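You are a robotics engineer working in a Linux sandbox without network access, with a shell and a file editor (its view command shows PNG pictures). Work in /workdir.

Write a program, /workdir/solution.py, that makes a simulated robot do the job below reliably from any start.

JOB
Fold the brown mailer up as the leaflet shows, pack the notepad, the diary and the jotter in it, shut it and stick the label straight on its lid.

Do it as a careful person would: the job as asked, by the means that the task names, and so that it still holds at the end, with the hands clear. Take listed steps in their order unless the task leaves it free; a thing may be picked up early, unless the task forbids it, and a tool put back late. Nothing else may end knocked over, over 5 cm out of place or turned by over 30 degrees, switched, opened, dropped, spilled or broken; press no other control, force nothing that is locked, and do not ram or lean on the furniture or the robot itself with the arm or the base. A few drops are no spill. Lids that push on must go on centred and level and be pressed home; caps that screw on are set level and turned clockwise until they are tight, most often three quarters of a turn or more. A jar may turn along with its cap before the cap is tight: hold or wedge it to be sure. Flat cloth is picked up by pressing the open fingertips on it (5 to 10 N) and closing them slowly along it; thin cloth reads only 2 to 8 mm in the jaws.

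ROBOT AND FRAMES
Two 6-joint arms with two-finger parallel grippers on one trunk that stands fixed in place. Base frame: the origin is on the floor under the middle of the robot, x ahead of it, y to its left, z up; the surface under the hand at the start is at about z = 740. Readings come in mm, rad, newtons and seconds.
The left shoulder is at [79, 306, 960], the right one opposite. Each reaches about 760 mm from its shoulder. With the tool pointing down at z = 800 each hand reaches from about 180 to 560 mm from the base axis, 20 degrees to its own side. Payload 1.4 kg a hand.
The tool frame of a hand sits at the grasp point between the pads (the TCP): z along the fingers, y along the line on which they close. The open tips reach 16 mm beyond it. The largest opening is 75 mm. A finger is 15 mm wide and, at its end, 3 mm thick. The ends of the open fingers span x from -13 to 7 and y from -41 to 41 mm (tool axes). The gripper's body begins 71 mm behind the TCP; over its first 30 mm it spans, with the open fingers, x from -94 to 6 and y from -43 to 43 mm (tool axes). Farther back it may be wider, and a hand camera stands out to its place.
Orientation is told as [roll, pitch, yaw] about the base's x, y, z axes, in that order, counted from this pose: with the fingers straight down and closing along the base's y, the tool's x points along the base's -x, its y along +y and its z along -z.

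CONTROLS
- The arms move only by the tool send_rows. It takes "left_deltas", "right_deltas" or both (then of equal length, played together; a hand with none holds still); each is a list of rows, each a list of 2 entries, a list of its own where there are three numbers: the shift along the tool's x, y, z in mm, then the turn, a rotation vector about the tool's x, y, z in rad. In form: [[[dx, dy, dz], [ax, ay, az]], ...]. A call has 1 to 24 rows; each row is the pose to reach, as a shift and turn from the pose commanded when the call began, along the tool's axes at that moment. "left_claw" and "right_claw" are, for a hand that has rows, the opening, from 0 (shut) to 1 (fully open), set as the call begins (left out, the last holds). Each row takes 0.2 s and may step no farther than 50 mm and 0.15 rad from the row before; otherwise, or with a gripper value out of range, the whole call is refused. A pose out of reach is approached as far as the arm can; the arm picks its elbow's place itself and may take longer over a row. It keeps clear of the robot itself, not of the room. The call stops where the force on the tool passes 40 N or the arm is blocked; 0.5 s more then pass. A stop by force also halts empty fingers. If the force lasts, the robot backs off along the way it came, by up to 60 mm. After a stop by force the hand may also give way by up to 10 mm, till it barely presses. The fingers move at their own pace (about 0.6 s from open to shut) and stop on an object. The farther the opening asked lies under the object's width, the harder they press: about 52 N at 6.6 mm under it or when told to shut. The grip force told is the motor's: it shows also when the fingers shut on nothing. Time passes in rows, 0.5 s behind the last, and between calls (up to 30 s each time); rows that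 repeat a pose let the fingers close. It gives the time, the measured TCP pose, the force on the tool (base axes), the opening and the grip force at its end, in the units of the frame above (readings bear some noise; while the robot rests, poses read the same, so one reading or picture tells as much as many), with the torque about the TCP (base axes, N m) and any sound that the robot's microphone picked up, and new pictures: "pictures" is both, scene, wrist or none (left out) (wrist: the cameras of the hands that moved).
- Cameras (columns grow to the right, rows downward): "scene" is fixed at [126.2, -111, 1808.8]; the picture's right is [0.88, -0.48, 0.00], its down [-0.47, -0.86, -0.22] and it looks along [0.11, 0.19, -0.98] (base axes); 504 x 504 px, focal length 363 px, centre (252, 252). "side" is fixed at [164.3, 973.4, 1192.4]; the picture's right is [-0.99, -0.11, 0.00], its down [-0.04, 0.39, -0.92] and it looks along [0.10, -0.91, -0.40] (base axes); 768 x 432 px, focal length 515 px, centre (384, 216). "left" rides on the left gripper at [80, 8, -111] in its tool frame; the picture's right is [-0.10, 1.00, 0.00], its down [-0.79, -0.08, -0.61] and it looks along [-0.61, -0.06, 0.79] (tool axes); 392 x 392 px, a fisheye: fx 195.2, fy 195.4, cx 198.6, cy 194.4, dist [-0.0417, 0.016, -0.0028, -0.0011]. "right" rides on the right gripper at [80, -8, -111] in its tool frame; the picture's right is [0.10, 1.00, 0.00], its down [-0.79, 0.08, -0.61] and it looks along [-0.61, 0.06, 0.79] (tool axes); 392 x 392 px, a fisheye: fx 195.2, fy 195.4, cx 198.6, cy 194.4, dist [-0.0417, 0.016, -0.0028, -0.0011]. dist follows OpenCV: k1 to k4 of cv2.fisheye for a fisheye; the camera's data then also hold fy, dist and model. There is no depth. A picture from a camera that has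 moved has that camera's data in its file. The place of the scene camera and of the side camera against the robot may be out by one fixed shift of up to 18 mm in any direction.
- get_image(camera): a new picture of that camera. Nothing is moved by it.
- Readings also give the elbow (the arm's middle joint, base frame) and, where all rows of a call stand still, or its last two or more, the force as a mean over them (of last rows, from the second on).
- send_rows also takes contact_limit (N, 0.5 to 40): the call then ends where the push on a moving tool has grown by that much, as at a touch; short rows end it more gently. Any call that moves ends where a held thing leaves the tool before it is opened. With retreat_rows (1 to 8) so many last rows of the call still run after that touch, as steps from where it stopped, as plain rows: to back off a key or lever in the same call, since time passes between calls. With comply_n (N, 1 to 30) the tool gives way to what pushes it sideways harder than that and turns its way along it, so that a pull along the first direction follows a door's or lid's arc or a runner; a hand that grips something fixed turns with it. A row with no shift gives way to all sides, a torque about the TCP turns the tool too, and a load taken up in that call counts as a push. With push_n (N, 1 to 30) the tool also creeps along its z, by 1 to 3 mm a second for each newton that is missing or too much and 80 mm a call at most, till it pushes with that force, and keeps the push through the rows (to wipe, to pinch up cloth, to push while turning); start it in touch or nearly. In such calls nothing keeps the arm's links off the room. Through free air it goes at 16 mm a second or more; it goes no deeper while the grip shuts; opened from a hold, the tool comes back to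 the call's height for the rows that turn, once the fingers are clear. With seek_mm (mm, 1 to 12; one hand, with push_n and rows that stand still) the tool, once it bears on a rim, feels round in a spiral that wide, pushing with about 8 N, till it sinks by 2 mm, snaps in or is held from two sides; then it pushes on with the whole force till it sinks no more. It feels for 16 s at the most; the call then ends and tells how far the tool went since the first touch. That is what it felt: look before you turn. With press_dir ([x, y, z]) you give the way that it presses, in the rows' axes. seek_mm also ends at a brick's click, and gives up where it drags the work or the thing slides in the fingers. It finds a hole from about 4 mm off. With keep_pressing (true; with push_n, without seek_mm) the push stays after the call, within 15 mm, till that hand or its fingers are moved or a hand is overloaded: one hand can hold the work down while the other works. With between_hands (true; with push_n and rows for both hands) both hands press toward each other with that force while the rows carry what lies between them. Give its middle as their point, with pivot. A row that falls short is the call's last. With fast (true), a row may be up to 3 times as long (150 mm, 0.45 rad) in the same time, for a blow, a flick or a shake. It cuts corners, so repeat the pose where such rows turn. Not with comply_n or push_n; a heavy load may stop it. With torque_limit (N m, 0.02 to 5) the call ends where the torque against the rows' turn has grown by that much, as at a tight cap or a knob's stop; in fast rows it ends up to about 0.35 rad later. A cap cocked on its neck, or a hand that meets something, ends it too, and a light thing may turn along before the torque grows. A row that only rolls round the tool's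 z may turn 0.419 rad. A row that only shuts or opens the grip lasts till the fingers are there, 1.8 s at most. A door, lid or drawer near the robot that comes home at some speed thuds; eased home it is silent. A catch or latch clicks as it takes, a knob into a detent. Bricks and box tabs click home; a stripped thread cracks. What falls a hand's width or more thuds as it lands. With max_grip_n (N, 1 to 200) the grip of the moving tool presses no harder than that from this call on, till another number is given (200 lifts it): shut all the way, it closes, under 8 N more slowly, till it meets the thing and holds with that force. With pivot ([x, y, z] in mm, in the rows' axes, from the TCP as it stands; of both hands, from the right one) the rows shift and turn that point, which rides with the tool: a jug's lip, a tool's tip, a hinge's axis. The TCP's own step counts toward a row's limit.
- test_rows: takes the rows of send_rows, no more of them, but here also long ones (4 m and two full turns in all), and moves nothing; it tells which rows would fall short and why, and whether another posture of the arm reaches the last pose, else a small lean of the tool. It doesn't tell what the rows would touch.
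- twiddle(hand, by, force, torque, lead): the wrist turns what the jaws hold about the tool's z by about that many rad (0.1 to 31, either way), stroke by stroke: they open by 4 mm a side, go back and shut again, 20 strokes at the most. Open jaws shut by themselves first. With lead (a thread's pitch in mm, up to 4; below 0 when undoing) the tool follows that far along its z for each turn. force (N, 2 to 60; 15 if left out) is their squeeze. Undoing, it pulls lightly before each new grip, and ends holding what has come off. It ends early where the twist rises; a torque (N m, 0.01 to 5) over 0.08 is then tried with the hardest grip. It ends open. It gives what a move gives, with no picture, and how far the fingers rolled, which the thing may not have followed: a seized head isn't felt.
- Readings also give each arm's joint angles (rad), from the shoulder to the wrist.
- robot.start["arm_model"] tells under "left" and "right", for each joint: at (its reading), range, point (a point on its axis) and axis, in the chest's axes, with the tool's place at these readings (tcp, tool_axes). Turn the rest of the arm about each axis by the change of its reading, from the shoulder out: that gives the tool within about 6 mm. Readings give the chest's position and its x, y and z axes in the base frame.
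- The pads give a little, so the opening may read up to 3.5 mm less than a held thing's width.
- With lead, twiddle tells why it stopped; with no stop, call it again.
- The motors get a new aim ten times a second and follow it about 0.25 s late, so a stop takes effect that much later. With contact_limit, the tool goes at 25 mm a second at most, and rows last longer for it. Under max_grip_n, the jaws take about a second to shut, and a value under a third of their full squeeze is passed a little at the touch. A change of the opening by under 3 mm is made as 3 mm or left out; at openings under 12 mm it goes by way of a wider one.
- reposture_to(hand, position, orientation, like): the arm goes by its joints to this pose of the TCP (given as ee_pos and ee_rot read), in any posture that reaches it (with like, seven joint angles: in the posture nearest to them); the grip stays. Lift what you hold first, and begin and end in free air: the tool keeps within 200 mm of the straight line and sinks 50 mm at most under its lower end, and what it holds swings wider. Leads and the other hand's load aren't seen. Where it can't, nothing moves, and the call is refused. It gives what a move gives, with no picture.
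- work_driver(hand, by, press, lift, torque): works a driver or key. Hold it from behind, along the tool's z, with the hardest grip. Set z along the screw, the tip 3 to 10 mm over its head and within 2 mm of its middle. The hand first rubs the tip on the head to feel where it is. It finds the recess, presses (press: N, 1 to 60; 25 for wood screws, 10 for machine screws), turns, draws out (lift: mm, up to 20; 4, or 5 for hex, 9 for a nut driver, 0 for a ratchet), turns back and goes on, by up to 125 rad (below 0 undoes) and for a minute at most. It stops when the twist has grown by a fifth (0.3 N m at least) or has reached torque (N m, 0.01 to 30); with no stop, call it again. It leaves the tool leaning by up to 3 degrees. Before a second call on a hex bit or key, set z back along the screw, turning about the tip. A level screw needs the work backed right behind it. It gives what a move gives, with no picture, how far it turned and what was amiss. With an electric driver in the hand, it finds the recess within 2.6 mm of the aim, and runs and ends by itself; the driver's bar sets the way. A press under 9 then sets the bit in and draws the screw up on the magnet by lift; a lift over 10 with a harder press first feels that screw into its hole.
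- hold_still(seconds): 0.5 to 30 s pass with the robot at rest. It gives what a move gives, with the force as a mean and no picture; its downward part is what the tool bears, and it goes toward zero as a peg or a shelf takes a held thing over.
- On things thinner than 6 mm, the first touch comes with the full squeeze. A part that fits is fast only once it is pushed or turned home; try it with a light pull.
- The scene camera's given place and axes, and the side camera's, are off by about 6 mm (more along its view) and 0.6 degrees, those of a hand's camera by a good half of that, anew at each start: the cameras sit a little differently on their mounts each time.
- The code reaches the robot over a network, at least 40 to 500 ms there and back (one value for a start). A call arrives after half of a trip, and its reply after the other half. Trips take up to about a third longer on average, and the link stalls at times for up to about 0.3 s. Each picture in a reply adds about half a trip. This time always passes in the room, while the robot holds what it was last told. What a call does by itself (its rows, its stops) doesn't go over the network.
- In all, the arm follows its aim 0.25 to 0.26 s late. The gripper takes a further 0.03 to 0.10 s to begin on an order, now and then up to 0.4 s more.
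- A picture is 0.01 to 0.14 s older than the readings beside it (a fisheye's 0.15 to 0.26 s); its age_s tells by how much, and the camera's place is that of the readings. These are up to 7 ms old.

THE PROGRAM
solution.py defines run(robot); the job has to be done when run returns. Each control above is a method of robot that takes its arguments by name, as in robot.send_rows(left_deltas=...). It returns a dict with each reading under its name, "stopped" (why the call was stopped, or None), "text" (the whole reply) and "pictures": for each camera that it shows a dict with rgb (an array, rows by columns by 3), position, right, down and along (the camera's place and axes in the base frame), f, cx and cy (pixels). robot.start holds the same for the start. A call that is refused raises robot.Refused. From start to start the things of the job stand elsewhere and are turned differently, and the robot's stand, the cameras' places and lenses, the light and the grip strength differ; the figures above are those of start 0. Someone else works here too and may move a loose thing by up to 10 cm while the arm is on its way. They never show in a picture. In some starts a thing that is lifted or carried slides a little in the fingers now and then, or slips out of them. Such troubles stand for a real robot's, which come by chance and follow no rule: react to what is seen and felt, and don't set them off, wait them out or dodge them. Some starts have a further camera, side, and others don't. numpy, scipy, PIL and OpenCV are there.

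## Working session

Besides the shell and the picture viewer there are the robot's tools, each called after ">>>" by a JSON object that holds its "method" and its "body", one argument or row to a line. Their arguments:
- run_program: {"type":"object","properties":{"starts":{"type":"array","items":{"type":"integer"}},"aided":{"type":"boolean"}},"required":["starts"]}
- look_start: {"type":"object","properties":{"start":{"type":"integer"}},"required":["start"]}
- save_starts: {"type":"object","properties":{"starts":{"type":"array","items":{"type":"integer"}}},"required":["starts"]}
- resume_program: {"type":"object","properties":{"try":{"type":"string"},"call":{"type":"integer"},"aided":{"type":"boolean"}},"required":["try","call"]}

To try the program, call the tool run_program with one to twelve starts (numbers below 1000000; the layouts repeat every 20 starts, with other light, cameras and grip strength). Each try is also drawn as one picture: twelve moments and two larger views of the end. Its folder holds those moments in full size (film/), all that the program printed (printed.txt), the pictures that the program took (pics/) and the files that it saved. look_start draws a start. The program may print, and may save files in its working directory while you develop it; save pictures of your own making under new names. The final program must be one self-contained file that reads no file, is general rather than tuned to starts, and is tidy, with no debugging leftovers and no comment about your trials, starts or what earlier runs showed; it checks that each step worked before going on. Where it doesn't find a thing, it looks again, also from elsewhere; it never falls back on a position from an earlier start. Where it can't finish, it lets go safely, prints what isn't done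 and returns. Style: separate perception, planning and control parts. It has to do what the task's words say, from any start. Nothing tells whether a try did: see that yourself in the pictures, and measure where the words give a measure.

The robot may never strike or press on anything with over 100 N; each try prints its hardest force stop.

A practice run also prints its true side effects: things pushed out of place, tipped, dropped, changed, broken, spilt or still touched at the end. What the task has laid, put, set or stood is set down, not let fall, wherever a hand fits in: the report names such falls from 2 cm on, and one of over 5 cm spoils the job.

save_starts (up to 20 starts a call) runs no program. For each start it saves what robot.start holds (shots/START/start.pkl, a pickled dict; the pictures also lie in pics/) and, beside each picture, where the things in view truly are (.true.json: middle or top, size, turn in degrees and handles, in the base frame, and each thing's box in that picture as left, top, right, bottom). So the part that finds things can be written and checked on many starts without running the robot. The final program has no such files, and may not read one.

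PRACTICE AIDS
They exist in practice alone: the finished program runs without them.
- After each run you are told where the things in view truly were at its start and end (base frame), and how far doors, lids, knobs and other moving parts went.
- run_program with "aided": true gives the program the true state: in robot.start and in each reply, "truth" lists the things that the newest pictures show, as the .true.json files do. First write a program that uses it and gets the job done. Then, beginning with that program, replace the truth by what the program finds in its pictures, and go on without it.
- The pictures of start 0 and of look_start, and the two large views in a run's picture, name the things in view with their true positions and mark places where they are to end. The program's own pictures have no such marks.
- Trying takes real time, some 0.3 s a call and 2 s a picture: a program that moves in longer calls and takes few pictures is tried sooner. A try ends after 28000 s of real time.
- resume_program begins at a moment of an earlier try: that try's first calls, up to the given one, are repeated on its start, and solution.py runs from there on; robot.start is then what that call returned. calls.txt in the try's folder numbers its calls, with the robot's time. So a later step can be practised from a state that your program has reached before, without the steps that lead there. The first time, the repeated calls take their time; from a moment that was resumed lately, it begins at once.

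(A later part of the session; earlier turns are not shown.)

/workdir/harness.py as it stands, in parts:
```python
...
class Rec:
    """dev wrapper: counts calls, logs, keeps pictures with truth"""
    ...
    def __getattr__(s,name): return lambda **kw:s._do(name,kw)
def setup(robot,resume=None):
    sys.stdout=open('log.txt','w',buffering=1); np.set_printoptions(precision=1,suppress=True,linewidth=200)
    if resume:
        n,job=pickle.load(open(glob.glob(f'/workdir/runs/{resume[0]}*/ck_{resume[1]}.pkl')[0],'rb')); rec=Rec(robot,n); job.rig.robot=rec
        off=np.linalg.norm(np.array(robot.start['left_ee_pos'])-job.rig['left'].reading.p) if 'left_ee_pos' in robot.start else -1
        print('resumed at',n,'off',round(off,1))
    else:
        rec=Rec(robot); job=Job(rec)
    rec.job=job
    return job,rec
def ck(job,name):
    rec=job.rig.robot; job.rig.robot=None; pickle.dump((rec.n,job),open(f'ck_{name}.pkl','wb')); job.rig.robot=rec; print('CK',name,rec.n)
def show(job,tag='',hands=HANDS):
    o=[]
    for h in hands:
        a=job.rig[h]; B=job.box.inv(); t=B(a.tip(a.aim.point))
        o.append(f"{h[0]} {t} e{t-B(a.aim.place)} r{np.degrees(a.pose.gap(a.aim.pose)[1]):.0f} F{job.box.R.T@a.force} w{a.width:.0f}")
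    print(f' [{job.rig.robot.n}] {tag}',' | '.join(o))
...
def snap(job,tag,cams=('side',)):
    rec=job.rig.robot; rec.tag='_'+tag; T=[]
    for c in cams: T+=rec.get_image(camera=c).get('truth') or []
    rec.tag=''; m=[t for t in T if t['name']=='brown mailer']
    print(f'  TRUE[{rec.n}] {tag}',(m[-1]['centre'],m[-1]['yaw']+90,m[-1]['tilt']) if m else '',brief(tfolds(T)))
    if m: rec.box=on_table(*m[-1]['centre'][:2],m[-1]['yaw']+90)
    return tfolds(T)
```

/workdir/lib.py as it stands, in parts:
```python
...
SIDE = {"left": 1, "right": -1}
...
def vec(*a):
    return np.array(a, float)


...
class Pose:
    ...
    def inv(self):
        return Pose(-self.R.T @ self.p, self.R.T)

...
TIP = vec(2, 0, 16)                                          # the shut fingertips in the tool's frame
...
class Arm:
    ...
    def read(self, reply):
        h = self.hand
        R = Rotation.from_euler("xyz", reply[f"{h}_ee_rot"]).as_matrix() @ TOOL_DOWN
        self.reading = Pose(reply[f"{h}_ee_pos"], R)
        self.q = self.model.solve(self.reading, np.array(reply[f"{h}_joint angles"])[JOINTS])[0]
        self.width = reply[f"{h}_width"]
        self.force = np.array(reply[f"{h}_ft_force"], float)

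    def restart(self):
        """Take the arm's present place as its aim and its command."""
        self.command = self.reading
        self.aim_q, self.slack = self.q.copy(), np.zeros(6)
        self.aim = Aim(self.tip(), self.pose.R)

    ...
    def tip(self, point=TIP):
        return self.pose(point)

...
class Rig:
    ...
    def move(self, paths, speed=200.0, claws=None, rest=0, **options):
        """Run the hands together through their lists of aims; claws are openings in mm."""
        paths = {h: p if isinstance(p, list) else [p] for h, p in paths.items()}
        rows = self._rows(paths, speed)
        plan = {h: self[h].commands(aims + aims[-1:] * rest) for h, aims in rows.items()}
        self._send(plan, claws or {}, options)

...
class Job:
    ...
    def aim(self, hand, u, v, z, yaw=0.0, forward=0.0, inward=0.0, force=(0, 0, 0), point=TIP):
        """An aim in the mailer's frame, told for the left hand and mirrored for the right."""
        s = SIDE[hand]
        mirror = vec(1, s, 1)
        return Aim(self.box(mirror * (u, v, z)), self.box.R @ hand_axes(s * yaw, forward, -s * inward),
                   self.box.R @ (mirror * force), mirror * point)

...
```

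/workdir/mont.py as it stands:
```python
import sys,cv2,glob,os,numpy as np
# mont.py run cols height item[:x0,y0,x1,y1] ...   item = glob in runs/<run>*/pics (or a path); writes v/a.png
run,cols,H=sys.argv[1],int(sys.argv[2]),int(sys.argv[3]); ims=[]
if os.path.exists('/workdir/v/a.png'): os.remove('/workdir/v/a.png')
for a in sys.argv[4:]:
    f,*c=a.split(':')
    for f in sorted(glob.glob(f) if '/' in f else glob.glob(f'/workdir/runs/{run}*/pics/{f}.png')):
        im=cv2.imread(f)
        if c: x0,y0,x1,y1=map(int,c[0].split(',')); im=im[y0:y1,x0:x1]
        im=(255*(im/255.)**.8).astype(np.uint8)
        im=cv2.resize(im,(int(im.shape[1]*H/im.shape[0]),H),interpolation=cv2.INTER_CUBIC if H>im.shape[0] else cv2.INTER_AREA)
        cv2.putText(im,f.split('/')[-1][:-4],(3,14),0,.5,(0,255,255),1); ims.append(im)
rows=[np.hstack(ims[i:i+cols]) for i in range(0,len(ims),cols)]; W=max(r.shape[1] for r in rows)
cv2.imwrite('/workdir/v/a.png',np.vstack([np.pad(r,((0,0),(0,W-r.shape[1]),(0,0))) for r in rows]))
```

View /workdir/v/a.png

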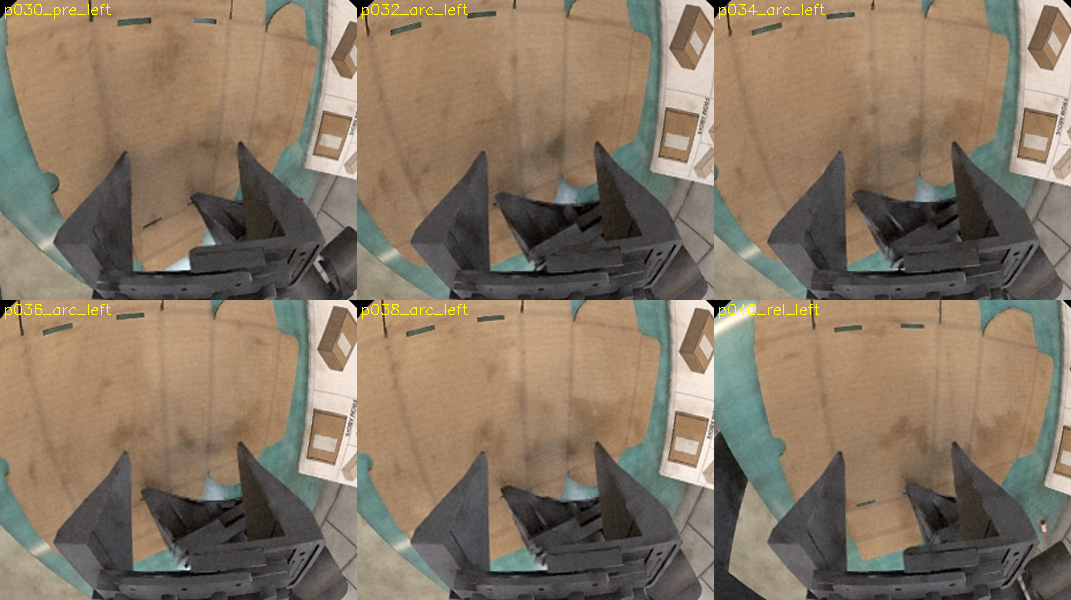

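```bash
cd /workdir && cat > solution.py <<'EOF'
import sys
sys.path.insert(0,'/workdir')
from harness import *
def run(robot):
    job,rec=setup(robot,('009','survey')); rig=job.rig
    A=job.aim; L,R='left','right'
    pad=TIP+(0,-37.5,0); v=30; R0=57.5
    here=lambda h:job.box.inv()(rig[h].tip(rig[h].aim.point))*(1,SIDE[h],1)
    P=lambda p,F=(0,0,0):A(L,*p,-90,20,0,force=F,point=pad)
    rig.move({L:P((-121,v,40)),R:A(R,40,60,40,0,0,25)},claws={L:75,R:0})
    rig.move({L:P((-121,v,9)),R:A(R,40,60,12,0,0,25)},speed=80)
    rig.move({L:P((-121,v,0)),R:A(R,40,60,0,0,0,25)},speed=15,rest=1); show(job,'touch')
    t=here(L); rig.move({R:A(R,*here(R),0,0,25,force=(0,0,-24))})
    snap(job,'touch',('left',)); ck(job,'touch')
    for f in (0,2,4,6,8,10):
        rig.move({L:P((-116,v,t[2]),(f,0,-3))},speed=10,rest=1); show(job,f'F{f}',[L]); snap(job,f'F{f}',('left',))
        if here(L)[0]>-105: break
    else:
        ck(job,'pre'); e=here(L)
        for dz in (0,1.5,3,5,8,12):
            rig.move({L:P((e[0],v,t[2]+dz),(8,0,0))},speed=10,rest=1); show(job,f'z{dz}',[L]); snap(job,f'z{dz}',('left',))
            if here(L)[0]>-100: break
EOF
```

```text
(no output)
```

>>> {"method": "resume_program", "body": {
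  "try": "runs/009_start4",
  "call": 24,
  "aided": true
}}

```text
start 4: the program ran to its end; ended at 47 s after 19 calls; force stops 0; side effects: order box is still touched; picture: runs/012_start4/film.png
truly, at the start (base frame, mm): brown mailer middle [401.0, 107.0, 741.0], turned -95.0 degrees; notepad middle [380.0, 444.0, 748.0], turned 79.0 degrees; brown mailer inside top [405.0, 107.0, 743.0], turned -95.0 degrees; diary middle [557.0, 352.0, 748.0], turned 38.0 degrees; jotter middle [635.0, 451.0, 748.0], turned 5.0 degrees; label middle [559.0, -234.0, 815.0], turned -109.0 degrees; brown mailer right front ear middle [304.0, -16.0, 741.0], turned to -0.0 degrees (shut 90.0, open 0.0); brown mailer front wall middle [314.0, 115.0, 741.0], turned to 0.0 degrees (shut 90.0, open 0.0); brown mailer right outer wall middle [390.0, -30.0, 741.0], turned to 0.0 degrees (shut 90.0, open 0.0); brown mailer right wall top middle [387.0, -62.0, 741.0], turned to 0.0 degrees (shut 90.0, open 0.0); brown mailer right inner wall middle [384.0, -94.0, 741.0], turned to 0.0 degrees (shut 90.0, open 0.0); brown mailer right back ear middle [477.0, -31.0, 741.0], turned to 0.0 degrees (shut 90.0, open 0.0); brown mailer back wall middle [489.0, 100.0, 741.0], turned to -0.0 degrees (shut 90.0, open 0.0); brown mailer left front ear middle [326.0, 245.0, 741.0], turned to -0.0 degrees (shut 90.0, open 0.0); brown mailer left outer wall middle [413.0, 244.0, 741.0], turned to 0.0 degrees (shut 90.0, open 0.0); brown mailer right lid wing middle [566.0, -26.0, 741.0], turned to 0.0 degrees (shut 90.0, open 0.0)
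truly, at the end (base frame, mm): brown mailer middle [412.0, 109.0, 741.0], turned -100.0 degrees; notepad middle [380.0, 444.0, 748.0], turned 79.0 degrees; brown mailer inside top [416.0, 108.0, 743.0], turned -100.0 degrees; diary middle [557.0, 352.0, 748.0], turned 38.0 degrees; jotter middle [635.0, 451.0, 748.0], turned 5.0 degrees; label middle [559.0, -234.0, 815.0], turned -109.0 degrees; brown mailer front wall middle [325.0, 124.0, 742.0], turned to -0.0 degrees (shut 90.0, open 0.0); brown mailer right back ear middle [475.0, -35.0, 742.0], turned to 0.0 degrees (shut 90.0, open 0.0); brown mailer right outer wall middle [388.0, -27.0, 741.0], turned to 0.0 degrees (shut 90.0, open 0.0); brown mailer back wall middle [499.0, 94.0, 742.0], turned to 0.1 degrees (shut 90.0, open 0.0); brown mailer right wall top middle [383.0, -59.0, 742.0], turned to -0.0 degrees (shut 90.0, open 0.0); brown mailer right inner wall middle [377.0, -90.0, 742.0], turned to -0.0 degrees (shut 90.0, open 0.0); brown mailer left front ear middle [349.0, 253.0, 742.0], turned to -0.0 degrees (shut 90.0, open 0.0); brown mailer right front ear middle [304.0, -5.0, 742.0], turned to 0.0 degrees (shut 90.0, open 0.0); brown mailer right lid wing middle [565.0, -38.0, 742.0], turned to 0.0 degrees (shut 90.0, open 0.0); brown mailer lid middle [584.0, 79.0, 742.0], turned to -0.1 degrees (shut 90.0, open 0.0)
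truly, parts that move: brown mailer right front ear turns from 90 (shut) to 0 (open) degrees: -0 at the start, -0 to -0 on the way, 0 at the end; brown mailer front wall turns from 90 (shut) to 0 (open) degrees: 0 at the start, 0 to 0.1 on the way, -0 at the end; brown mailer right outer wall turns from 90 (shut) to 0 (open) degrees: 0 at the start, 0 to 0 on the way, 0 at the end; brown mailer right wall top turns from 90 (shut) to 0 (open) degrees: 0 at the start, 0 to 0 on the way, -0 at the end; brown mailer right inner wall turns from 90 (shut) to 0 (open) degrees: 0 at the start, 0 to 0 on the way, -0 at the end; brown mailer right back ear turns from 90 (shut) to 0 (open) degrees: 0 at the start, 0 to 0 on the way, 0 at the end; brown mailer back wall turns from 90 (shut) to 0 (open) degrees: -0 at the start, -0 to 0.1 on the way, 0.1 at the end; brown mailer left front ear turns from 90 (shut) to 0 (open) degrees: -0 at the start, -0 to -0 on the way, -0 at the end
```

```bash
cd /workdir && cat runs/012*/log.txt && python3 mont.py 012 6 220 'p*_left:110,135,190,215' 
```

```text
resumed at 24 off 0.1
 [27] touch l [-122.3   32.5    2.7] e[-1.3  2.5  2.7] r1 F[-1.1 -0.2  7.5] w75 | r [ 39.7 -60.3   3.3] e[-0.3 -0.3  3.3] r0 F[-0.5 -0.5  2.3] w0
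  TRUE[29] touch ([401.0, 107.0, 741.0], -5.0, 0) 
CK touch 29
 [30] F0 l [-121.4   33.2    2.7] e[-5.4  3.2 -0. ] r1 F[-4.6  1.   6.6] w75
  TRUE[31] F0 ([401.0, 107.0, 741.0], -5.0, 0) 
 [32] F2 l [-120.7   33.1    2.7] e[-4.7  3.1  0. ] r1 F[-6.1  1.5  7.5] w75
  TRUE[33] F2 ([401.0, 107.0, 741.0], -5.0, 0) 
 [34] F4 l [-113.1   30.7    2.8] e[2.9 0.7 0.1] r0 F[-4.7  2.8  2.2] w75
  TRUE[35] F4 ([402.0, 107.0, 741.0], -5.0, 0) 
 [36] F6 l [-112.5   30.8    3.1] e[3.5 0.8 0.4] r0 F[-6.9  3.   2.8] w75
  TRUE[37] F6 ([402.0, 107.0, 741.0], -5.0, 0) 
 [38] F8 l [-111.8   30.8    3.1] e[4.2 0.8 0.4] r0 F[-8.3  2.2  2.1] w75
  TRUE[39] F8 ([402.0, 107.0, 741.0], -5.0, 0) 
 [40] F10 l [-106.5   29.9    4.1] e[ 9.5 -0.1  1.4] r2 F[-8.   2.2  0.8] w75
  TRUE[41] F10 ([406.0, 108.0, 741.0], -7.0, 0) 
CK pre 41
 [42] z0 l [-62.4  12.6  18. ] e[ 44.1 -17.4  15.3] r9 F[-1.8  2.2  1.6] w75
  TRUE[43] z0 ([412.0, 109.0, 741.0], -10.0, 0) 
```

View /workdir/v/a.png

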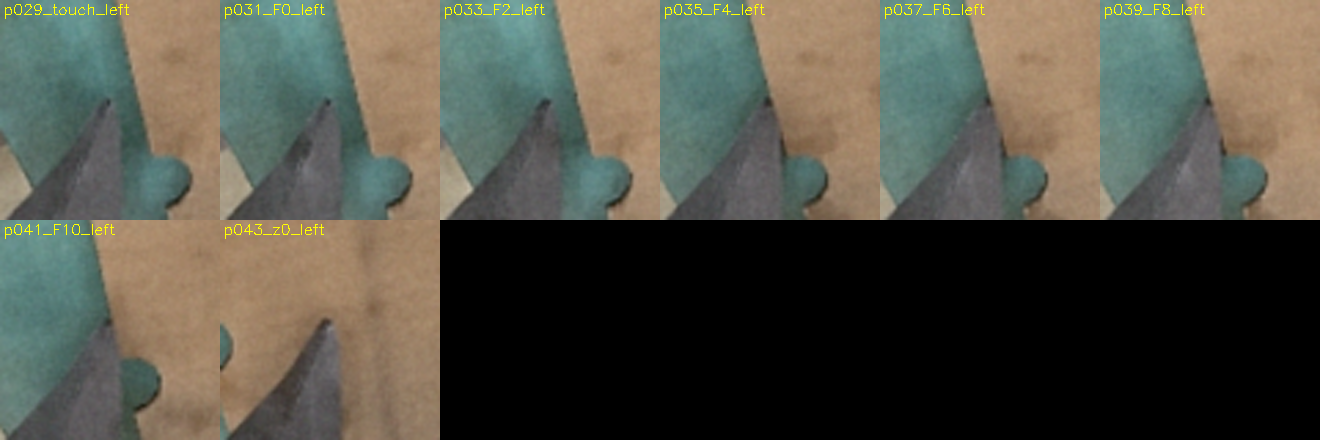

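```bash
cd /workdir && cat > solution.py <<'EOF'
import sys
sys.path.insert(0,'/workdir')
from harness import *
def run(robot):
    job,rec=setup(robot,('012','touch')); rig=job.rig
    A=job.aim; L,R='left','right'
    pad=TIP+(0,-37.5,0); v=30; R0=57.5
    here=lambda h:job.box.inv()(rig[h].tip(rig[h].aim.point))*(1,SIDE[h],1)
    P=lambda p,F=(0,0,0):A(L,*p,-90,20,0,force=F,point=pad)
    t=here(L)
    rig.move({L:P((-113,v,t[2]),(6,0,-3)),R:A(R,40,60,3,0,0,25,force=(-4,0,-26))},speed=10,rest=1); show(job,f'slid'); snap(job,f'F',('left',))
    ck(job,'pre'); e=here(L)
    for dz in (0,1.5,3,4.5,6,8,12,16):
        rig.move({L:P((e[0]+dz*dz/115,e[1],t[2]+dz),(6,0,-6*dz/57.5))},speed=10,rest=1); show(job,f'z{dz}',[L]); snap(job,f'z{dz}',('left',))
        if here(L)[0]>-100: break
EOF
```

```text
(no output)
```

>>> {"method": "resume_program", "body": {
  "try": "runs/012_start4",
  "call": 29,
  "aided": true
}}

```text
start 4: the program ran to its end; ended at 46 s after 14 calls; force stops 0; side effects: order box is still touched; picture: runs/013_start4/film.png
truly, at the start (base frame, mm): brown mailer middle [401.0, 107.0, 741.0], turned -95.0 degrees; notepad middle [380.0, 444.0, 748.0], turned 79.0 degrees; brown mailer inside top [405.0, 107.0, 743.0], turned -95.0 degrees; diary middle [557.0, 352.0, 748.0], turned 38.0 degrees; jotter middle [635.0, 451.0, 748.0], turned 5.0 degrees; label middle [559.0, -234.0, 815.0], turned -109.0 degrees; brown mailer right front ear middle [304.0, -16.0, 741.0], turned to -0.0 degrees (shut 90.0, open 0.0); brown mailer front wall middle [314.0, 115.0, 741.0], turned to 0.0 degrees (shut 90.0, open 0.0); brown mailer right outer wall middle [390.0, -30.0, 741.0], turned to 0.0 degrees (shut 90.0,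 open 0.0); brown mailer right wall top middle [387.0, -62.0, 741.0], turned to 0.0 degrees (shut 90.0, open 0.0); brown mailer right inner wall middle [384.0, -94.0, 741.0], turned to 0.0 degrees (shut 90.0, open 0.0); brown mailer right back ear middle [477.0, -31.0, 741.0], turned to 0.0 degrees (shut 90.0, open 0.0); brown mailer back wall middle [489.0, 100.0, 741.0], turned to -0.0 degrees (shut 90.0, open 0.0); brown mailer left front ear middle [326.0, 245.0, 741.0], turned to -0.0 degrees (shut 90.0, open 0.0); brown mailer left outer wall middle [413.0, 244.0, 741.0], turned to 0.0 degrees (shut 90.0, open 0.0); brown mailer right lid wing middle [566.0, -26.0, 741.0], turned to 0.0 degrees (shut 90.0, open 0.0)
truly, at the end (base frame, mm): brown mailer middle [402.0, 107.0, 741.0], turned -95.0 degrees; notepad middle [380.0, 444.0, 748.0], turned 79.0 degrees; brown mailer inside top [406.0, 107.0, 743.0], turned -95.0 degrees; diary middle [557.0, 352.0, 748.0], turned 38.0 degrees; jotter middle [635.0, 451.0, 748.0], turned 5.0 degrees; label middle [559.0, -234.0, 815.0], turned -109.0 degrees; brown mailer front wall middle [315.0, 115.0, 742.0], turned to 0.9 degrees (shut 90.0, open 0.0); brown mailer right back ear middle [477.0, -31.0, 741.0], turned to 0.0 degrees (shut 90.0, open 0.0); brown mailer right outer wall middle [390.0, -30.0, 741.0], turned to 0.0 degrees (shut 90.0, open 0.0); brown mailer back wall middle [490.0, 99.0, 741.0], turned to 0.0 degrees (shut 90.0, open 0.0); brown mailer right wall top middle [387.0, -62.0, 742.0], turned to -0.0 degrees (shut 90.0, open 0.0); brown mailer left front ear middle [327.0, 246.0, 742.0], turned to -0.0 degrees (shut 90.0, open 0.0); brown mailer right inner wall middle [384.0, -93.0, 742.0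], turned to -0.0 degrees (shut 90.0, open 0.0); brown mailer right front ear middle [304.0, -15.0, 742.0], turned to 0.0 degrees (shut 90.0, open 0.0); brown mailer right lid wing middle [566.0, -26.0, 742.0], turned to 0.0 degrees (shut 90.0, open 0.0); brown mailer left outer wall middle [414.0, 244.0, 742.0], turned to 0.1 degrees (shut 90.0, open 0.0)
truly, parts that move: brown mailer right front ear turns from 90 (shut) to 0 (open) degrees: -0 at the start, -0 to -0 on the way, 0 at the end; brown mailer front wall turns from 90 (shut) to 0 (open) degrees: 0 at the start, 0 to 3.6 on the way, 0.9 at the end; brown mailer right outer wall turns from 90 (shut) to 0 (open) degrees: 0 at the start, 0 to 0 on the way, 0 at the end; brown mailer right wall top turns from 90 (shut) to 0 (open) degrees: 0 at the start, 0 to 0 on the way, -0 at the end; brown mailer right inner wall turns from 90 (shut) to 0 (open) degrees: 0 at the start, 0 to 0 on the way, -0 at the end; brown mailer right back ear turns from 90 (shut) to 0 (open) degrees: 0 at the start, 0 to 0 on the way, 0 at the end; brown mailer back wall turns from 90 (shut) to 0 (open) degrees: -0 at the start, -0 to -0 on the way, 0 at the end; brown mailer left front ear turns from 90 (shut) to 0 (open) degrees: -0 at the start, -0 to -0 on the way, -0 at the end
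```

```bash
cd /workdir && cat runs/013*/log.txt
```

```text
resumed at 29 off 0.2
 [30] slid l [-112.4   30.4    2.9] e[0.6 0.4 0.2] r0 F[-9.4  0.4  5.2] w75 | r [ 32.9 -63.5  -4.2] e[-7.1 -3.5 -7.2] r2 F[ 3.1  2.  23.3] w0
  TRUE[31] F ([402.0, 107.0, 741.0], -5.0, 0) 
CK pre 31
 [32] z0 l [-112.    30.5    3. ] e[0.3 0.1 0.3] r0 F[-8.2 -0.2  3.1] w75
  TRUE[33] z0 ([402.0, 107.0, 741.0], -5.0, 0) 
 [34] z1.5 l [-112.    30.5    3.3] e[ 0.4  0.1 -0.9] r0 F[-6.4  0.4 -1.8] w75
  TRUE[35] z1.5 ([402.0, 107.0, 741.0], -5.0, 0) 
 [36] z3 l [-111.7   30.5    5.3] e[ 0.6  0.  -0.3] r0 F[-5.  -1.5 -3.6] w75
  TRUE[37] z3 ([402.0, 107.0, 741.0], -5.0, 0) front=2
 [38] z4.5 l [-111.7   30.5    5.4] e[ 0.5  0.  -1.7] r0 F[-4.6 -0.7 -3.9] w75
  TRUE[39] z4.5 ([402.0, 107.0, 741.0], -5.0, 0) front=2
 [40] z6 l [-111.6   30.7    7. ] e[ 0.5  0.3 -1.6] r0 F[-5.7 -0.7 -4.1] w75
  TRUE[41] z6 ([402.0, 107.0, 741.0], -5.0, 0) front=4
 [42] z8 l [-80.7  17.1  22.3] e[ 31.1 -13.4  11.7] r7 F[-3.9  1.6 -1.5] w75
  TRUE[43] z8 ([402.0, 107.0, 741.0], -5.0, 0) front=1
```

```bash
cd /workdir
cat > solution.py <<'EOF'
import sys
sys.path.insert(0,'/workdir')
from harness import *
def run(robot):
    job,rec=setup(robot,('009','survey')); rig=job.rig
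    A=job.aim; L,R='left','right'
    pad=TIP+(0,37.5,0); u=-83; R0=54.5
    here=lambda h:job.box.inv()(rig[h].tip(rig[h].aim.point))*(1,SIDE[h],1)
    P=lambda p,F=(0,0,0),tilt=20,pt=pad:A(L,*p,0,0,tilt,force=F,point=pt)
    rig.move({L:P((u,166,40)),R:A(R,-35,70,40,0,0,20)},claws={L:75,R:0})
    rig.move({L:P((u,166,9)),R:A(R,-35,70,12,0,0,20)},speed=80)
    rig.move({L:P((u,166,0)),R:A(R,-35,70,0,0,0,20)},speed=15,rest=1); show(job,'touch')
    t=here(L); rig.move({R:A(R,*here(R),0,0,20,force=(0,0,-20))})
    rig.move({L:P((t[0],158,t[2]),(0,-6,-3))},speed=10,rest=1); show(job,'slid'); snap(job,'pre',('left',))
    e=here(L); c=e-(0,R0,0)
    ck(job,'pre')
    def arc(th,r=R0,pre=0,**k):
        t=np.radians(th); rad=vec(0,np.cos(t),np.sin(t))
        return P(c+r*rad,-pre*rad,**k)
    for ths in ((0,3,6,10),(15,20,25,30),(35,40,45,50)):
        rig.move({L:[arc(t,pre=5) for t in ths]},speed=30); show(job,f'arc {ths[-1]}',[L]); snap(job,'arc',('left',))
    rig.move({L:[arc(50),arc(45,R0+20)]},speed=60); show(job,'released'); f=snap(job,'rel',('left','side'))
    ck(job,'rel')
    if f['left front ear']<12: return
    k=dict(pt=TIP,tilt=35)
    rig.move({L:arc(10,R0+25,**k)},claws={L:0}); rig.move({L:arc(8,R0-10,**k)},speed=60); show(job,'under'); snap(job,'under',('left',))
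    last=8
    for top in (60,85,115,145,170):
        k['tilt']=35 if top<100 else 15
        rig.move({L:[arc(t,R0-12,**k) for t in np.linspace(last,top,6)]},speed=80,rest=1); snap(job,f'at{top}',('left',))
        last=top*.3
        rig.move({L:[arc(t,R0-12,**k) for t in np.linspace(top,last,6)]},speed=80,rest=1); snap(job,f'off{top}',('left',))
    rec.hold_still(seconds=20); snap(job,'later',('left','side'))
EOF
```

```text
(no output)
```

>>> {"method": "resume_program", "body": {
  "try": "runs/009_start4",
  "call": 24,
  "aided": true
}}

```text
start 4: the program ran to its end; ended at 43 s after 15 calls; force stops 0; side effects: order box is still touched; picture: runs/014_start4/film.png
truly, at the start (base frame, mm): brown mailer middle [401.0, 107.0, 741.0], turned -95.0 degrees; notepad middle [380.0, 444.0, 748.0], turned 79.0 degrees; brown mailer inside top [405.0, 107.0, 743.0], turned -95.0 degrees; diary middle [557.0, 352.0, 748.0], turned 38.0 degrees; jotter middle [635.0, 451.0, 748.0], turned 5.0 degrees; label middle [559.0, -234.0, 815.0], turned -109.0 degrees; brown mailer right front ear middle [304.0, -16.0, 741.0], turned to -0.0 degrees (shut 90.0, open 0.0); brown mailer front wall middle [314.0, 115.0, 741.0], turned to 0.0 degrees (shut 90.0, open 0.0); brown mailer right outer wall middle [390.0, -30.0, 741.0], turned to 0.0 degrees (shut 90.0, open 0.0); brown mailer right wall top middle [387.0, -62.0, 741.0], turned to 0.0 degrees (shut 90.0, open 0.0); brown mailer right inner wall middle [384.0, -94.0, 741.0], turned to 0.0 degrees (shut 90.0, open 0.0); brown mailer right back ear middle [477.0, -31.0, 741.0], turned to 0.0 degrees (shut 90.0, open 0.0); brown mailer back wall middle [489.0, 100.0, 741.0],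 turned to -0.0 degrees (shut 90.0, open 0.0); brown mailer left front ear middle [326.0, 245.0, 741.0], turned to -0.0 degrees (shut 90.0, open 0.0); brown mailer left outer wall middle [413.0, 244.0, 741.0], turned to 0.0 degrees (shut 90.0, open 0.0); brown mailer right lid wing middle [566.0, -26.0, 741.0], turned to 0.0 degrees (shut 90.0, open 0.0)
truly, at the end (base frame, mm): brown mailer middle [401.0, 107.0, 741.0], turned -95.0 degrees; notepad middle [380.0, 444.0, 748.0], turned 79.0 degrees; brown mailer inside top [405.0, 107.0, 743.0], turned -95.0 degrees; diary middle [557.0, 352.0, 748.0], turned 38.0 degrees; jotter middle [635.0, 451.0, 748.0], turned 5.0 degrees; label middle [559.0, -234.0, 815.0], turned -109.0 degrees; brown mailer right outer wall middle [390.0, -30.0, 741.0], turned to 0.0 degrees (shut 90.0, open 0.0); brown mailer right front ear middle [304.0, -16.0, 742.0], turned to 0.0 degrees (shut 90.0, open 0.0); brown mailer left front ear middle [326.0, 245.0, 744.0], turned to 5.3 degrees (shut 90.0, open 0.0); brown mailer front wall middle [314.0, 114.0, 741.0], turned to 0.0 degrees (shut 90.0, open 0.0); brown mailer right wall top middle [387.0, -62.0, 742.0], turned to -0.0 degrees (shut 90.0, open 0.0); brown mailer left outer wall middle [413.0, 244.0, 742.0], turned to 0.0 degrees (shut 90.0, open 0.0); brown mailer left wall top middle [416.0, 276.0, 742.0], turned to -0.0 degrees (shut 90.0, open 0.0); brown mailer right inner wall middle [384.0, -94.0, 742.0], turned to -0.0 degrees (shut 90.0, open 0.0); brown mailer right back ear middle [477.0, -31.0, 741.0], turned to 0.0 degrees (shut 90.0, open 0.0); brown mailer left inner wall middle [418.0, 308.0, 742.0], turned to -0.0 degrees (shut 90.0, open 0.0)
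truly, parts that move: brown mailer right front ear turns from 90 (shut) to 0 (open) degrees: -0 at the start, -0 to -0 on the way, 0 at the end; brown mailer front wall turns from 90 (shut) to 0 (open) degrees: 0 at the start, 0 to 0 on the way, 0 at the end; brown mailer right outer wall turns from 90 (shut) to 0 (open) degrees: 0 at the start, 0 to 0 on the way, 0 at the end; brown mailer right wall top turns from 90 (shut) to 0 (open) degrees: 0 at the start, 0 to 0 on the way, -0 at the end; brown mailer right inner wall turns from 90 (shut) to 0 (open) degrees: 0 at the start, 0 to 0 on the way, -0 at the end; brown mailer right back ear turns from 90 (shut) to 0 (open) degrees: 0 at the start, 0 to 0 on the way, 0 at the end; brown mailer back wall turns from 90 (shut) to 0 (open) degrees: -0 at the start, -0 to -0 on the way, -0 at the end; brown mailer left front ear turns from 90 (shut) to 0 (open) degrees: -0 at the start, -0 to 7.2 on the way, 5.3 at the end
```

```bash
cd /workdir && cat runs/014*/log.txt
```

```text
resumed at 24 off 0.1
 [27] touch l [-84.7 165.5   2.8] e[-1.7 -0.5  2.8] r0 F[-0.7 -1.2  6.4] w75 | r [-36.8 -69.9   3.2] e[-1.8  0.1  3.2] r0 F[-0.6 -1.6  3. ] w0
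 [29] slid l [-83.8 157.    3.2] e[ 0.9 -1.   0.3] r1 F[2.2 7.5 3.1] w75 | r [-37.7 -72.6  -0.2] e[-0.9 -2.7 -3.4] r1 F[ 3.   1.9 17.1] w0
  TRUE[30] pre ([401.0, 107.0, 741.0], -5.0, 0) 
CK pre 30
 [31] arc 10 l [-84.8 156.9  10.5] e[-1.   0.7 -2.2] r1 F[-0.5  5.6 -2.2] w75
  TRUE[32] arc ([401.0, 107.0, 741.0], -5.0, 0) Lfe=7
 [33] arc 30 l [-84.1 136.4  30.1] e[ -0.3 -13.3  -0.3] r2 F[-0.3  1.3 -1.2] w75
  TRUE[34] arc ([401.0, 107.0, 741.0], -5.0, 0) Lfe=5
 [35] arc 50 l [-84.8 125.   42.1] e[ -1.  -12.6  -2.8] r3 F[ 0.8  2.  -2.2] w75
  TRUE[36] arc ([401.0, 107.0, 741.0], -5.0, 0) Lfe=5
 [37] released l [-84. 153.  56.] e[-0.2 -2.2  0.2] r1 F[ 0.4 -1.2 -3.4] w75 | r [-37.8 -72.6  -0.2] e[-1.  -2.7 -3.4] r1 F[ 2.1  0.7 16.5] w0
  TRUE[39] rel ([401.0, 107.0, 741.0], -5.0, 0) Lfe=5
CK rel 39
```

```bash
cd /workdir && cat > solution.py <<'EOF'
import sys
sys.path.insert(0,'/workdir')
from harness import *
def run(robot):
    job,rec=setup(robot,('014','rel')); rig=job.rig
    A=job.aim; L,R='left','right'
    pad=TIP+(0,37.5,0); u=-83; R0=54.5
    here=lambda h:job.box.inv()(rig[h].tip(rig[h].aim.point))*(1,SIDE[h],1)
    P=lambda p,F=(0,0,0),tilt=25,pt=pad:A(L,*p,0,0,tilt,force=F,point=pt)
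    rig.move({L:[P((u,166,40)),P((u,166,9))]},speed=80)
    rig.move({L:P((u,166,0))},speed=15,rest=1); t=here(L)
    rig.move({L:P((t[0],157,t[2]),(0,-4,-3))},speed=10,rest=1); show(job,'slid',[L]); snap(job,'pre',('left',))
    c=vec(u,102.5,3)
    def arc(th,r=R0,pre=0,**k):
        t=np.radians(th); rad=vec(0,np.cos(t),np.sin(t))
        return P(c+r*rad,-pre*rad,**k)
    rig.move({L:[arc(t,pre=4) for t in (0,10,20,30)]},speed=60); show(job,f'arc',[L]); snap(job,'at30',('left',))
    rig.move({L:[arc(30),arc(15,R0+25)]},speed=60); f=snap(job,'off30',('left',))
    if f['left front ear']<10: return
    k=dict(pt=TIP,tilt=35)
    rig.move({L:arc(6,R0+25,**k)},claws={L:0}); rig.move({L:arc(8,R0-10,**k)},speed=60); show(job,'under',[L]); snap(job,'under',('left',))
    last=8
    for top in (50,80,110,140,168):
        k['tilt']=35 if top<100 else 15
        rig.move({L:[arc(t,R0-12,**k) for t in np.linspace(last,top,6)]},speed=80,rest=1); snap(job,f'at{top}',('left',))
        last=top*.35
        rig.move({L:[arc(t,R0-12,**k) for t in np.linspace(top,last,6)]},speed=80,rest=1); snap(job,f'off{top}',('left',))
    rec.hold_still(seconds=20); snap(job,'later',('left','side'))
EOF
```

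```text
(no output)
```

>>> {"method": "resume_program", "body": {
  "try": "runs/014_start4",
  "call": 39,
  "aided": true
}}

```text
start 4: the program ran to its end; ended at 99 s after 34 calls; force stops 0; side effects: order box is still touched; picture: runs/015_start4/film.png
truly, at the start (base frame, mm): brown mailer middle [401.0, 107.0, 741.0], turned -95.0 degrees; notepad middle [380.0, 444.0, 748.0], turned 79.0 degrees; brown mailer inside top [405.0, 107.0, 743.0], turned -95.0 degrees; diary middle [557.0, 352.0, 748.0], turned 38.0 degrees; jotter middle [635.0, 451.0, 748.0], turned 5.0 degrees; label middle [559.0, -234.0, 815.0], turned -109.0 degrees; brown mailer right front ear middle [304.0, -16.0, 741.0], turned to -0.0 degrees (shut 90.0, open 0.0); brown mailer front wall middle [314.0, 115.0, 741.0], turned to 0.0 degrees (shut 90.0, open 0.0); brown mailer right outer wall middle [390.0, -30.0, 741.0], turned to 0.0 degrees (shut 90.0, open 0.0); brown mailer right wall top middle [387.0, -62.0, 741.0], turned to 0.0 degrees (shut 90.0, open 0.0); brown mailer right inner wall middle [384.0, -94.0, 741.0], turned to 0.0 degrees (shut 90.0, open 0.0); brown mailer right back ear middle [477.0, -31.0, 741.0], turned to 0.0 degrees (shut 90.0, open 0.0); brown mailer back wall middle [489.0, 100.0, 741.0], turned to -0.0 degrees (shut 90.0, open 0.0); brown mailer left front ear middle [326.0, 245.0, 741.0], turned to -0.0 degrees (shut 90.0, open 0.0); brown mailer left outer wall middle [413.0, 244.0, 741.0], turned to 0.0 degrees (shut 90.0, open 0.0); brown mailer right lid wing middle [566.0, -26.0, 741.0], turned to 0.0 degrees (shut 90.0, open 0.0)
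truly, at the end (base frame, mm): brown mailer middle [401.0, 107.0, 741.0], turned -95.0 degrees; notepad middle [380.0, 444.0, 748.0], turned 79.0 degrees; brown mailer inside top [405.0, 107.0, 743.0], turned -95.0 degrees; diary middle [557.0, 352.0, 748.0], turned 38.0 degrees; jotter middle [635.0, 451.0, 748.0], turned 5.0 degrees; label middle [559.0, -234.0, 815.0], turned -109.0 degrees; brown mailer left front ear middle [324.0, 218.0, 768.0], turned to 90.9 degrees (shut 90.0, open 0.0); brown mailer right outer wall middle [390.0, -30.0, 742.0], turned to 0.0 degrees (shut 90.0, open 0.0); brown mailer right front ear middle [304.0, -16.0, 742.0], turned to 0.0 degrees (shut 90.0, open 0.0); brown mailer front wall middle [314.0, 114.0, 741.0], turned to 0.0 degrees (shut 90.0, open 0.0); brown mailer left outer wall middle [413.0, 244.0, 742.0], turned to 0.0 degrees (shut 90.0, open 0.0); brown mailer right wall top middle [387.0, -62.0, 742.0], turned to -0.0 degrees (shut 90.0, open 0.0); brown mailer left wall top middle [416.0, 276.0, 742.0], turned to -0.0 degrees (shut 90.0, open 0.0); brown mailer left inner wall middle [418.0, 308.0, 742.0], turned to -0.0 degrees (shut 90.0, open 0.0); brown mailer right inner wall middle [384.0, -94.0, 742.0], turned to -0.0 degrees (shut 90.0, open 0.0); brown mailer right back ear middle [477.0, -31.0, 741.0], turned to 0.0 degrees (shut 90.0, open 0.0)
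truly, parts that move: brown mailer right front ear turns from 90 (shut) to 0 (open) degrees: -0 at the start, -0 to -0 on the way, 0 at the end; brown mailer front wall turns from 90 (shut) to 0 (open) degrees: 0 at the start, 0 to 0.1 on the way, 0 at the end; brown mailer right outer wall turns from 90 (shut) to 0 (open) degrees: 0 at the start, 0 to 0 on the way, 0 at the end; brown mailer right wall top turns from 90 (shut) to 0 (open) degrees: 0 at the start, 0 to 0 on the way, -0 at the end; brown mailer right inner wall turns from 90 (shut) to 0 (open) degrees: 0 at the start, 0 to 0 on the way, -0 at the end; brown mailer right back ear turns from 90 (shut) to 0 (open) degrees: 0 at the start, 0 to 0 on the way, 0 at the end; brown mailer back wall turns from 90 (shut) to 0 (open) degrees: -0 at the start, -0 to -0 on the way, -0 at the end; brown mailer left front ear turns from 90 (shut) to 0 (open) degrees: -0 at the start, -0 to 172 on the way, 90.9 at the end
```

```bash
cd /workdir && cat runs/015*/log.txt
```

```text
resumed at 39 off 0.5
 [42] slid l [-84.2 155.7   3.5] e[ 0.4 -1.3  0.4] r0 F[1.9 5.9 2.2] w75
  TRUE[43] pre ([401.0, 107.0, 741.0], -5.0, 0) Lfe=5
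 [44] arc l [-85.1 148.   28. ] e[-2.1 -1.7 -2.2] r1 F[-1.1  2.8 -3.1] w75
  TRUE[45] at30 ([401.0, 107.0, 741.0], -5.0, 0) Lfe=33
  TRUE[47] off30 ([401.0, 107.0, 741.0], -5.0, 0) Lfe=12
 [49] under l [-85.1 156.1   6.6] e[-2.1  9.6 -2.6] r2 F[ 2.1  6.4 -0.9] w0
  TRUE[50] under ([401.0, 107.0, 741.0], -5.0, 0) Lfe=10
  TRUE[52] at50 ([401.0, 107.0, 741.0], -5.0, 0) Lfe=49
  TRUE[54] off50 ([401.0, 107.0, 741.0], -5.0, 0) Lfe=31
  TRUE[56] at80 ([401.0, 107.0, 741.0], -5.0, 0) Lfe=80
  TRUE[58] off80 ([401.0, 107.0, 741.0], -5.0, 0) Lfe=42
  TRUE[60] at110 ([401.0, 107.0, 741.0], -5.0, 0) Lfe=113
  TRUE[62] off110 ([401.0, 107.0, 741.0], -5.0, 0) Lfe=58
  TRUE[64] at140 ([401.0, 107.0, 741.0], -5.0, 0) Lfe=143
  TRUE[66] off140 ([401.0, 107.0, 741.0], -5.0, 0) Lfe=74
  TRUE[68] at168 ([401.0, 107.0, 741.0], -5.0, 0) Lfe=172
  TRUE[70] off168 ([401.0, 107.0, 741.0], -5.0, 0) Lfe=91
  TRUE[73] later ([401.0, 107.0, 741.0], -5.0, 0) Lfe=91
```

```bash
cd /workdir
python3 - <<'EOF'
s=open('/workdir/harness.py').read()
s=s.replace("def setup(robot,resume=None):","def setup(robot,resume=None,at=None,fresh=()):")
s=s.replace("rec=Rec(robot,n); job.rig.robot=rec","rec=Rec(robot,at or n); job.rig.robot=rec\n        for h in fresh: job.rig[h].read(robot.start); job.rig[h].restart()")
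open('/workdir/harness.py','w').write(s)
EOF
cat > solution.py <<'EOF'
import sys
sys.path.insert(0,'/workdir')
from harness import *
def run(robot):
    job,rec=setup(robot,('014','rel'),73,['left']); rig=job.rig
    A=job.aim; L,R='left','right'
    pad=TIP+(0,37.5,0); u=-83; R0=54.5
    here=lambda h:job.box.inv()(rig[h].tip(rig[h].aim.point))*(1,SIDE[h],1)
    P=lambda p,F=(0,0,0),tilt=25,pt=pad:A(L,*p,0,0,tilt,force=F,point=pt)
    c=vec(u,102.5,3)
    def arc(th,r=R0,pre=0,**k):
        t=np.radians(th); rad=vec(0,np.cos(t),np.sin(t))
        return P(c+r*rad,-pre*rad,**k)
    k=dict(pt=TIP,tilt=-10)
    rig.move({L:[arc(60,85,**k),arc(125,85,**k),arc(125,42,**k)]})
    for low in (80,55,30,7):
        rig.move({L:[arc(t,R0-12,**k) for t in np.linspace(115,low,6)]},speed=80,rest=1); snap(job,f'at{low}',('left',))
        rig.move({L:[arc(t,R0-12,**k) for t in np.linspace(low,115,6)]},speed=80,rest=1); snap(job,f'off{low}',('left',))
    # wing
    rig.move({L:arc(115,100,**k),R:[A(R,-35,70,3,0,0,20),A(R,-35,70,30,0,0,20)]})
    P=lambda p,F=(0,0,0),tilt=25,pt=pad:A(L,*p,0,0,tilt,force=F,point=pt)
    rig.move({L:[P((0,152,90)),P((180,152,50))],R:A(R,50,70,30,0,0,20)},claws={L:75})
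    rig.move({L:P((180,152,9)),R:A(R,50,70,10,0,0,20)},speed=80)
    rig.move({L:P((180,152,0)),R:A(R,50,70,0,0,0,20)},speed=15,rest=1); show(job,'touch'); t=here(L)
    rig.move({R:A(R,*here(R),0,0,20,force=(0,0,-24))}); ck(job,'wing')
    for n in range(3):
        rig.move({L:P((t[0],144,t[2]),(0,-5,-3))},speed=10,rest=1); show(job,'slid',[L]); e=here(L)
        rig.move({L:[P(e+(0,-dz*dz/150,dz),(0,-4,0)) for dz in (0,10,20,30,40)]},speed=100); show(job,'up',[L]); snap(job,'up',('left','side'))
        rig.move({L:[P((180,160,45)),P((180,160,12))]},speed=100); f=snap(job,'off',('left','side'))
        if f['left wing']>12: break
        rig.move({L:P((180,152,9))});rig.move({L:P((180,152,0))},speed=15,rest=1)
    ck(job,'wing2')
EOF
```

```text
(no output)
```

>>> {"method": "resume_program", "body": {
  "try": "runs/015_start4",
  "call": 73,
  "aided": true
}}

```text
start 4: the program crashed; ended at 121 s after 18 calls; force stops 0; side effects: none; picture: runs/016_start4/film.png
truly, at the start (base frame, mm): brown mailer middle [401.0, 107.0, 741.0], turned -95.0 degrees; notepad middle [380.0, 444.0, 748.0], turned 79.0 degrees; brown mailer inside top [405.0, 107.0, 743.0], turned -95.0 degrees; diary middle [557.0, 352.0, 748.0], turned 38.0 degrees; jotter middle [635.0, 451.0, 748.0], turned 5.0 degrees; label middle [559.0, -234.0, 815.0], turned -109.0 degrees; brown mailer right front ear middle [304.0, -16.0, 741.0], turned to -0.0 degrees (shut 90.0, open 0.0); brown mailer front wall middle [314.0, 115.0, 741.0], turned to 0.0 degrees (shut 90.0, open 0.0); brown mailer right outer wall middle [390.0, -30.0, 741.0], turned to 0.0 degrees (shut 90.0, open 0.0); brown mailer right wall top middle [387.0, -62.0, 741.0], turned to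 0.0 degrees (shut 90.0, open 0.0); brown mailer right inner wall middle [384.0, -94.0, 741.0], turned to 0.0 degrees (shut 90.0, open 0.0); brown mailer right back ear middle [477.0, -31.0, 741.0], turned to 0.0 degrees (shut 90.0, open 0.0); brown mailer back wall middle [489.0, 100.0, 741.0], turned to -0.0 degrees (shut 90.0, open 0.0); brown mailer left front ear middle [326.0, 245.0, 741.0], turned to -0.0 degrees (shut 90.0, open 0.0); brown mailer left outer wall middle [413.0, 244.0, 741.0], turned to 0.0 degrees (shut 90.0, open 0.0); brown mailer right lid wing middle [566.0, -26.0, 741.0], turned to 0.0 degrees (shut 90.0, open 0.0)
truly, at the end (base frame, mm): brown mailer middle [401.0, 107.0, 742.0], turned -95.0 degrees; notepad middle [380.0, 444.0, 748.0], turned 79.0 degrees; brown mailer inside top [405.0, 107.0, 743.0], turned -95.0 degrees; diary middle [557.0, 352.0, 748.0], turned 38.0 degrees; jotter middle [635.0, 451.0, 748.0], turned 5.0 degrees; label middle [559.0, -234.0, 815.0], turned -109.0 degrees; brown mailer right outer wall middle [390.0, -30.0, 742.0], turned to 0.0 degrees (shut 90.0, open 0.0); brown mailer right front ear middle [304.0, -16.0, 742.0], turned to 0.0 degrees (shut 90.0, open 0.0); brown mailer front wall middle [314.0, 114.0, 742.0], turned to 0.0 degrees (shut 90.0, open 0.0); brown mailer right wall top middle [387.0, -62.0, 742.0], turned to -0.0 degrees (shut 90.0, open 0.0); brown mailer left front ear middle [326.0, 241.0, 755.0], turned to 31.0 degrees (shut 90.0, open 0.0); brown mailer right inner wall middle [384.0, -94.0, 742.0], turned to -0.0 degrees (shut 90.0, open 0.0); brown mailer right back ear middle [477.0, -31.0, 742.0], turned to 0.0 degrees (shut 90.0, open 0.0); brown mailer back wall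 middle [489.0, 100.0, 742.0], turned to -0.0 degrees (shut 90.0, open 0.0); brown mailer left outer wall middle [413.0, 244.0, 742.0], turned to 0.0 degrees (shut 90.0, open 0.0); brown mailer left wall top middle [415.0, 276.0, 742.0], turned to -0.0 degrees (shut 90.0, open 0.0)
truly, parts that move: brown mailer right front ear turns from 90 (shut) to 0 (open) degrees: -0 at the start, -0 to -0 on the way, 0 at the end; brown mailer front wall turns from 90 (shut) to 0 (open) degrees: 0 at the start, 0 to 0.1 on the way, 0 at the end; brown mailer right outer wall turns from 90 (shut) to 0 (open) degrees: 0 at the start, 0 to 0 on the way, 0 at the end; brown mailer right wall top turns from 90 (shut) to 0 (open) degrees: 0 at the start, 0 to 0 on the way, -0 at the end; brown mailer right inner wall turns from 90 (shut) to 0 (open) degrees: 0 at the start, 0 to 0 on the way, -0 at the end; brown mailer right back ear turns from 90 (shut) to 0 (open) degrees: 0 at the start, 0 to 0 on the way, 0 at the end; brown mailer back wall turns from 90 (shut) to 0 (open) degrees: -0 at the start, -0 to -0 on the way, -0 at the end; brown mailer left front ear turns from 90 (shut) to 0 (open) degrees: -0 at the start, -0 to 172 on the way, 31 at the end
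Traceback (most recent call last):
  File "solution.py", line 22, in run
    rig.move({L:[P((0,152,90)),P((180,152,50))],R:A(R,50,70,30,0,0,20)},claws={L:75})
    ~~~~~~~~^^^^^^^^^^^^^^^^^^^^^^^^^^^^^^^^^^^^^^^^^^^^^^^^^^^^^^^^^^^^^^^^^^^^^^^^^
  File "/workdir/lib.py", line 644, in move
    plan = {h: self[h].commands(aims + aims[-1:] * rest) for h, aims in rows.items()}
               ~~~~~~~~~~~~~~~~^^^^^^^^^^^^^^^^^^^^^^^^^
  File "/workdir/lib.py", line 615, in commands
    raise Blocked(f"the {self.hand} hand cannot reach {aim.place.round()}")
lib.Blocked: the left hand cannot reach [555. 245. 798.]
```

```bash
cd /workdir && cat runs/016*/log.txt
```

```text
resumed at 39 off 0.0
  TRUE[76] at80 ([401.0, 107.0, 741.0], -5.0, 0) Lfe=80
  TRUE[78] off80 ([401.0, 107.0, 741.0], -5.0, 0) Lfe=80
  TRUE[80] at55 ([401.0, 107.0, 741.0], -5.0, 0) Lfe=53
  TRUE[82] off55 ([401.0, 107.0, 741.0], -5.0, 0) Lfe=71
  TRUE[84] at30 ([401.0, 107.0, 741.0], -5.0, 0) Lfe=26
  TRUE[86] off30 ([401.0, 107.0, 741.0], -5.0, 0) Lfe=57
  TRUE[88] at7 ([401.0, 107.0, 741.0], -5.0, 0) 
  TRUE[90] off7 ([401.0, 107.0, 741.0], -5.0, 0) Lfe=31
```

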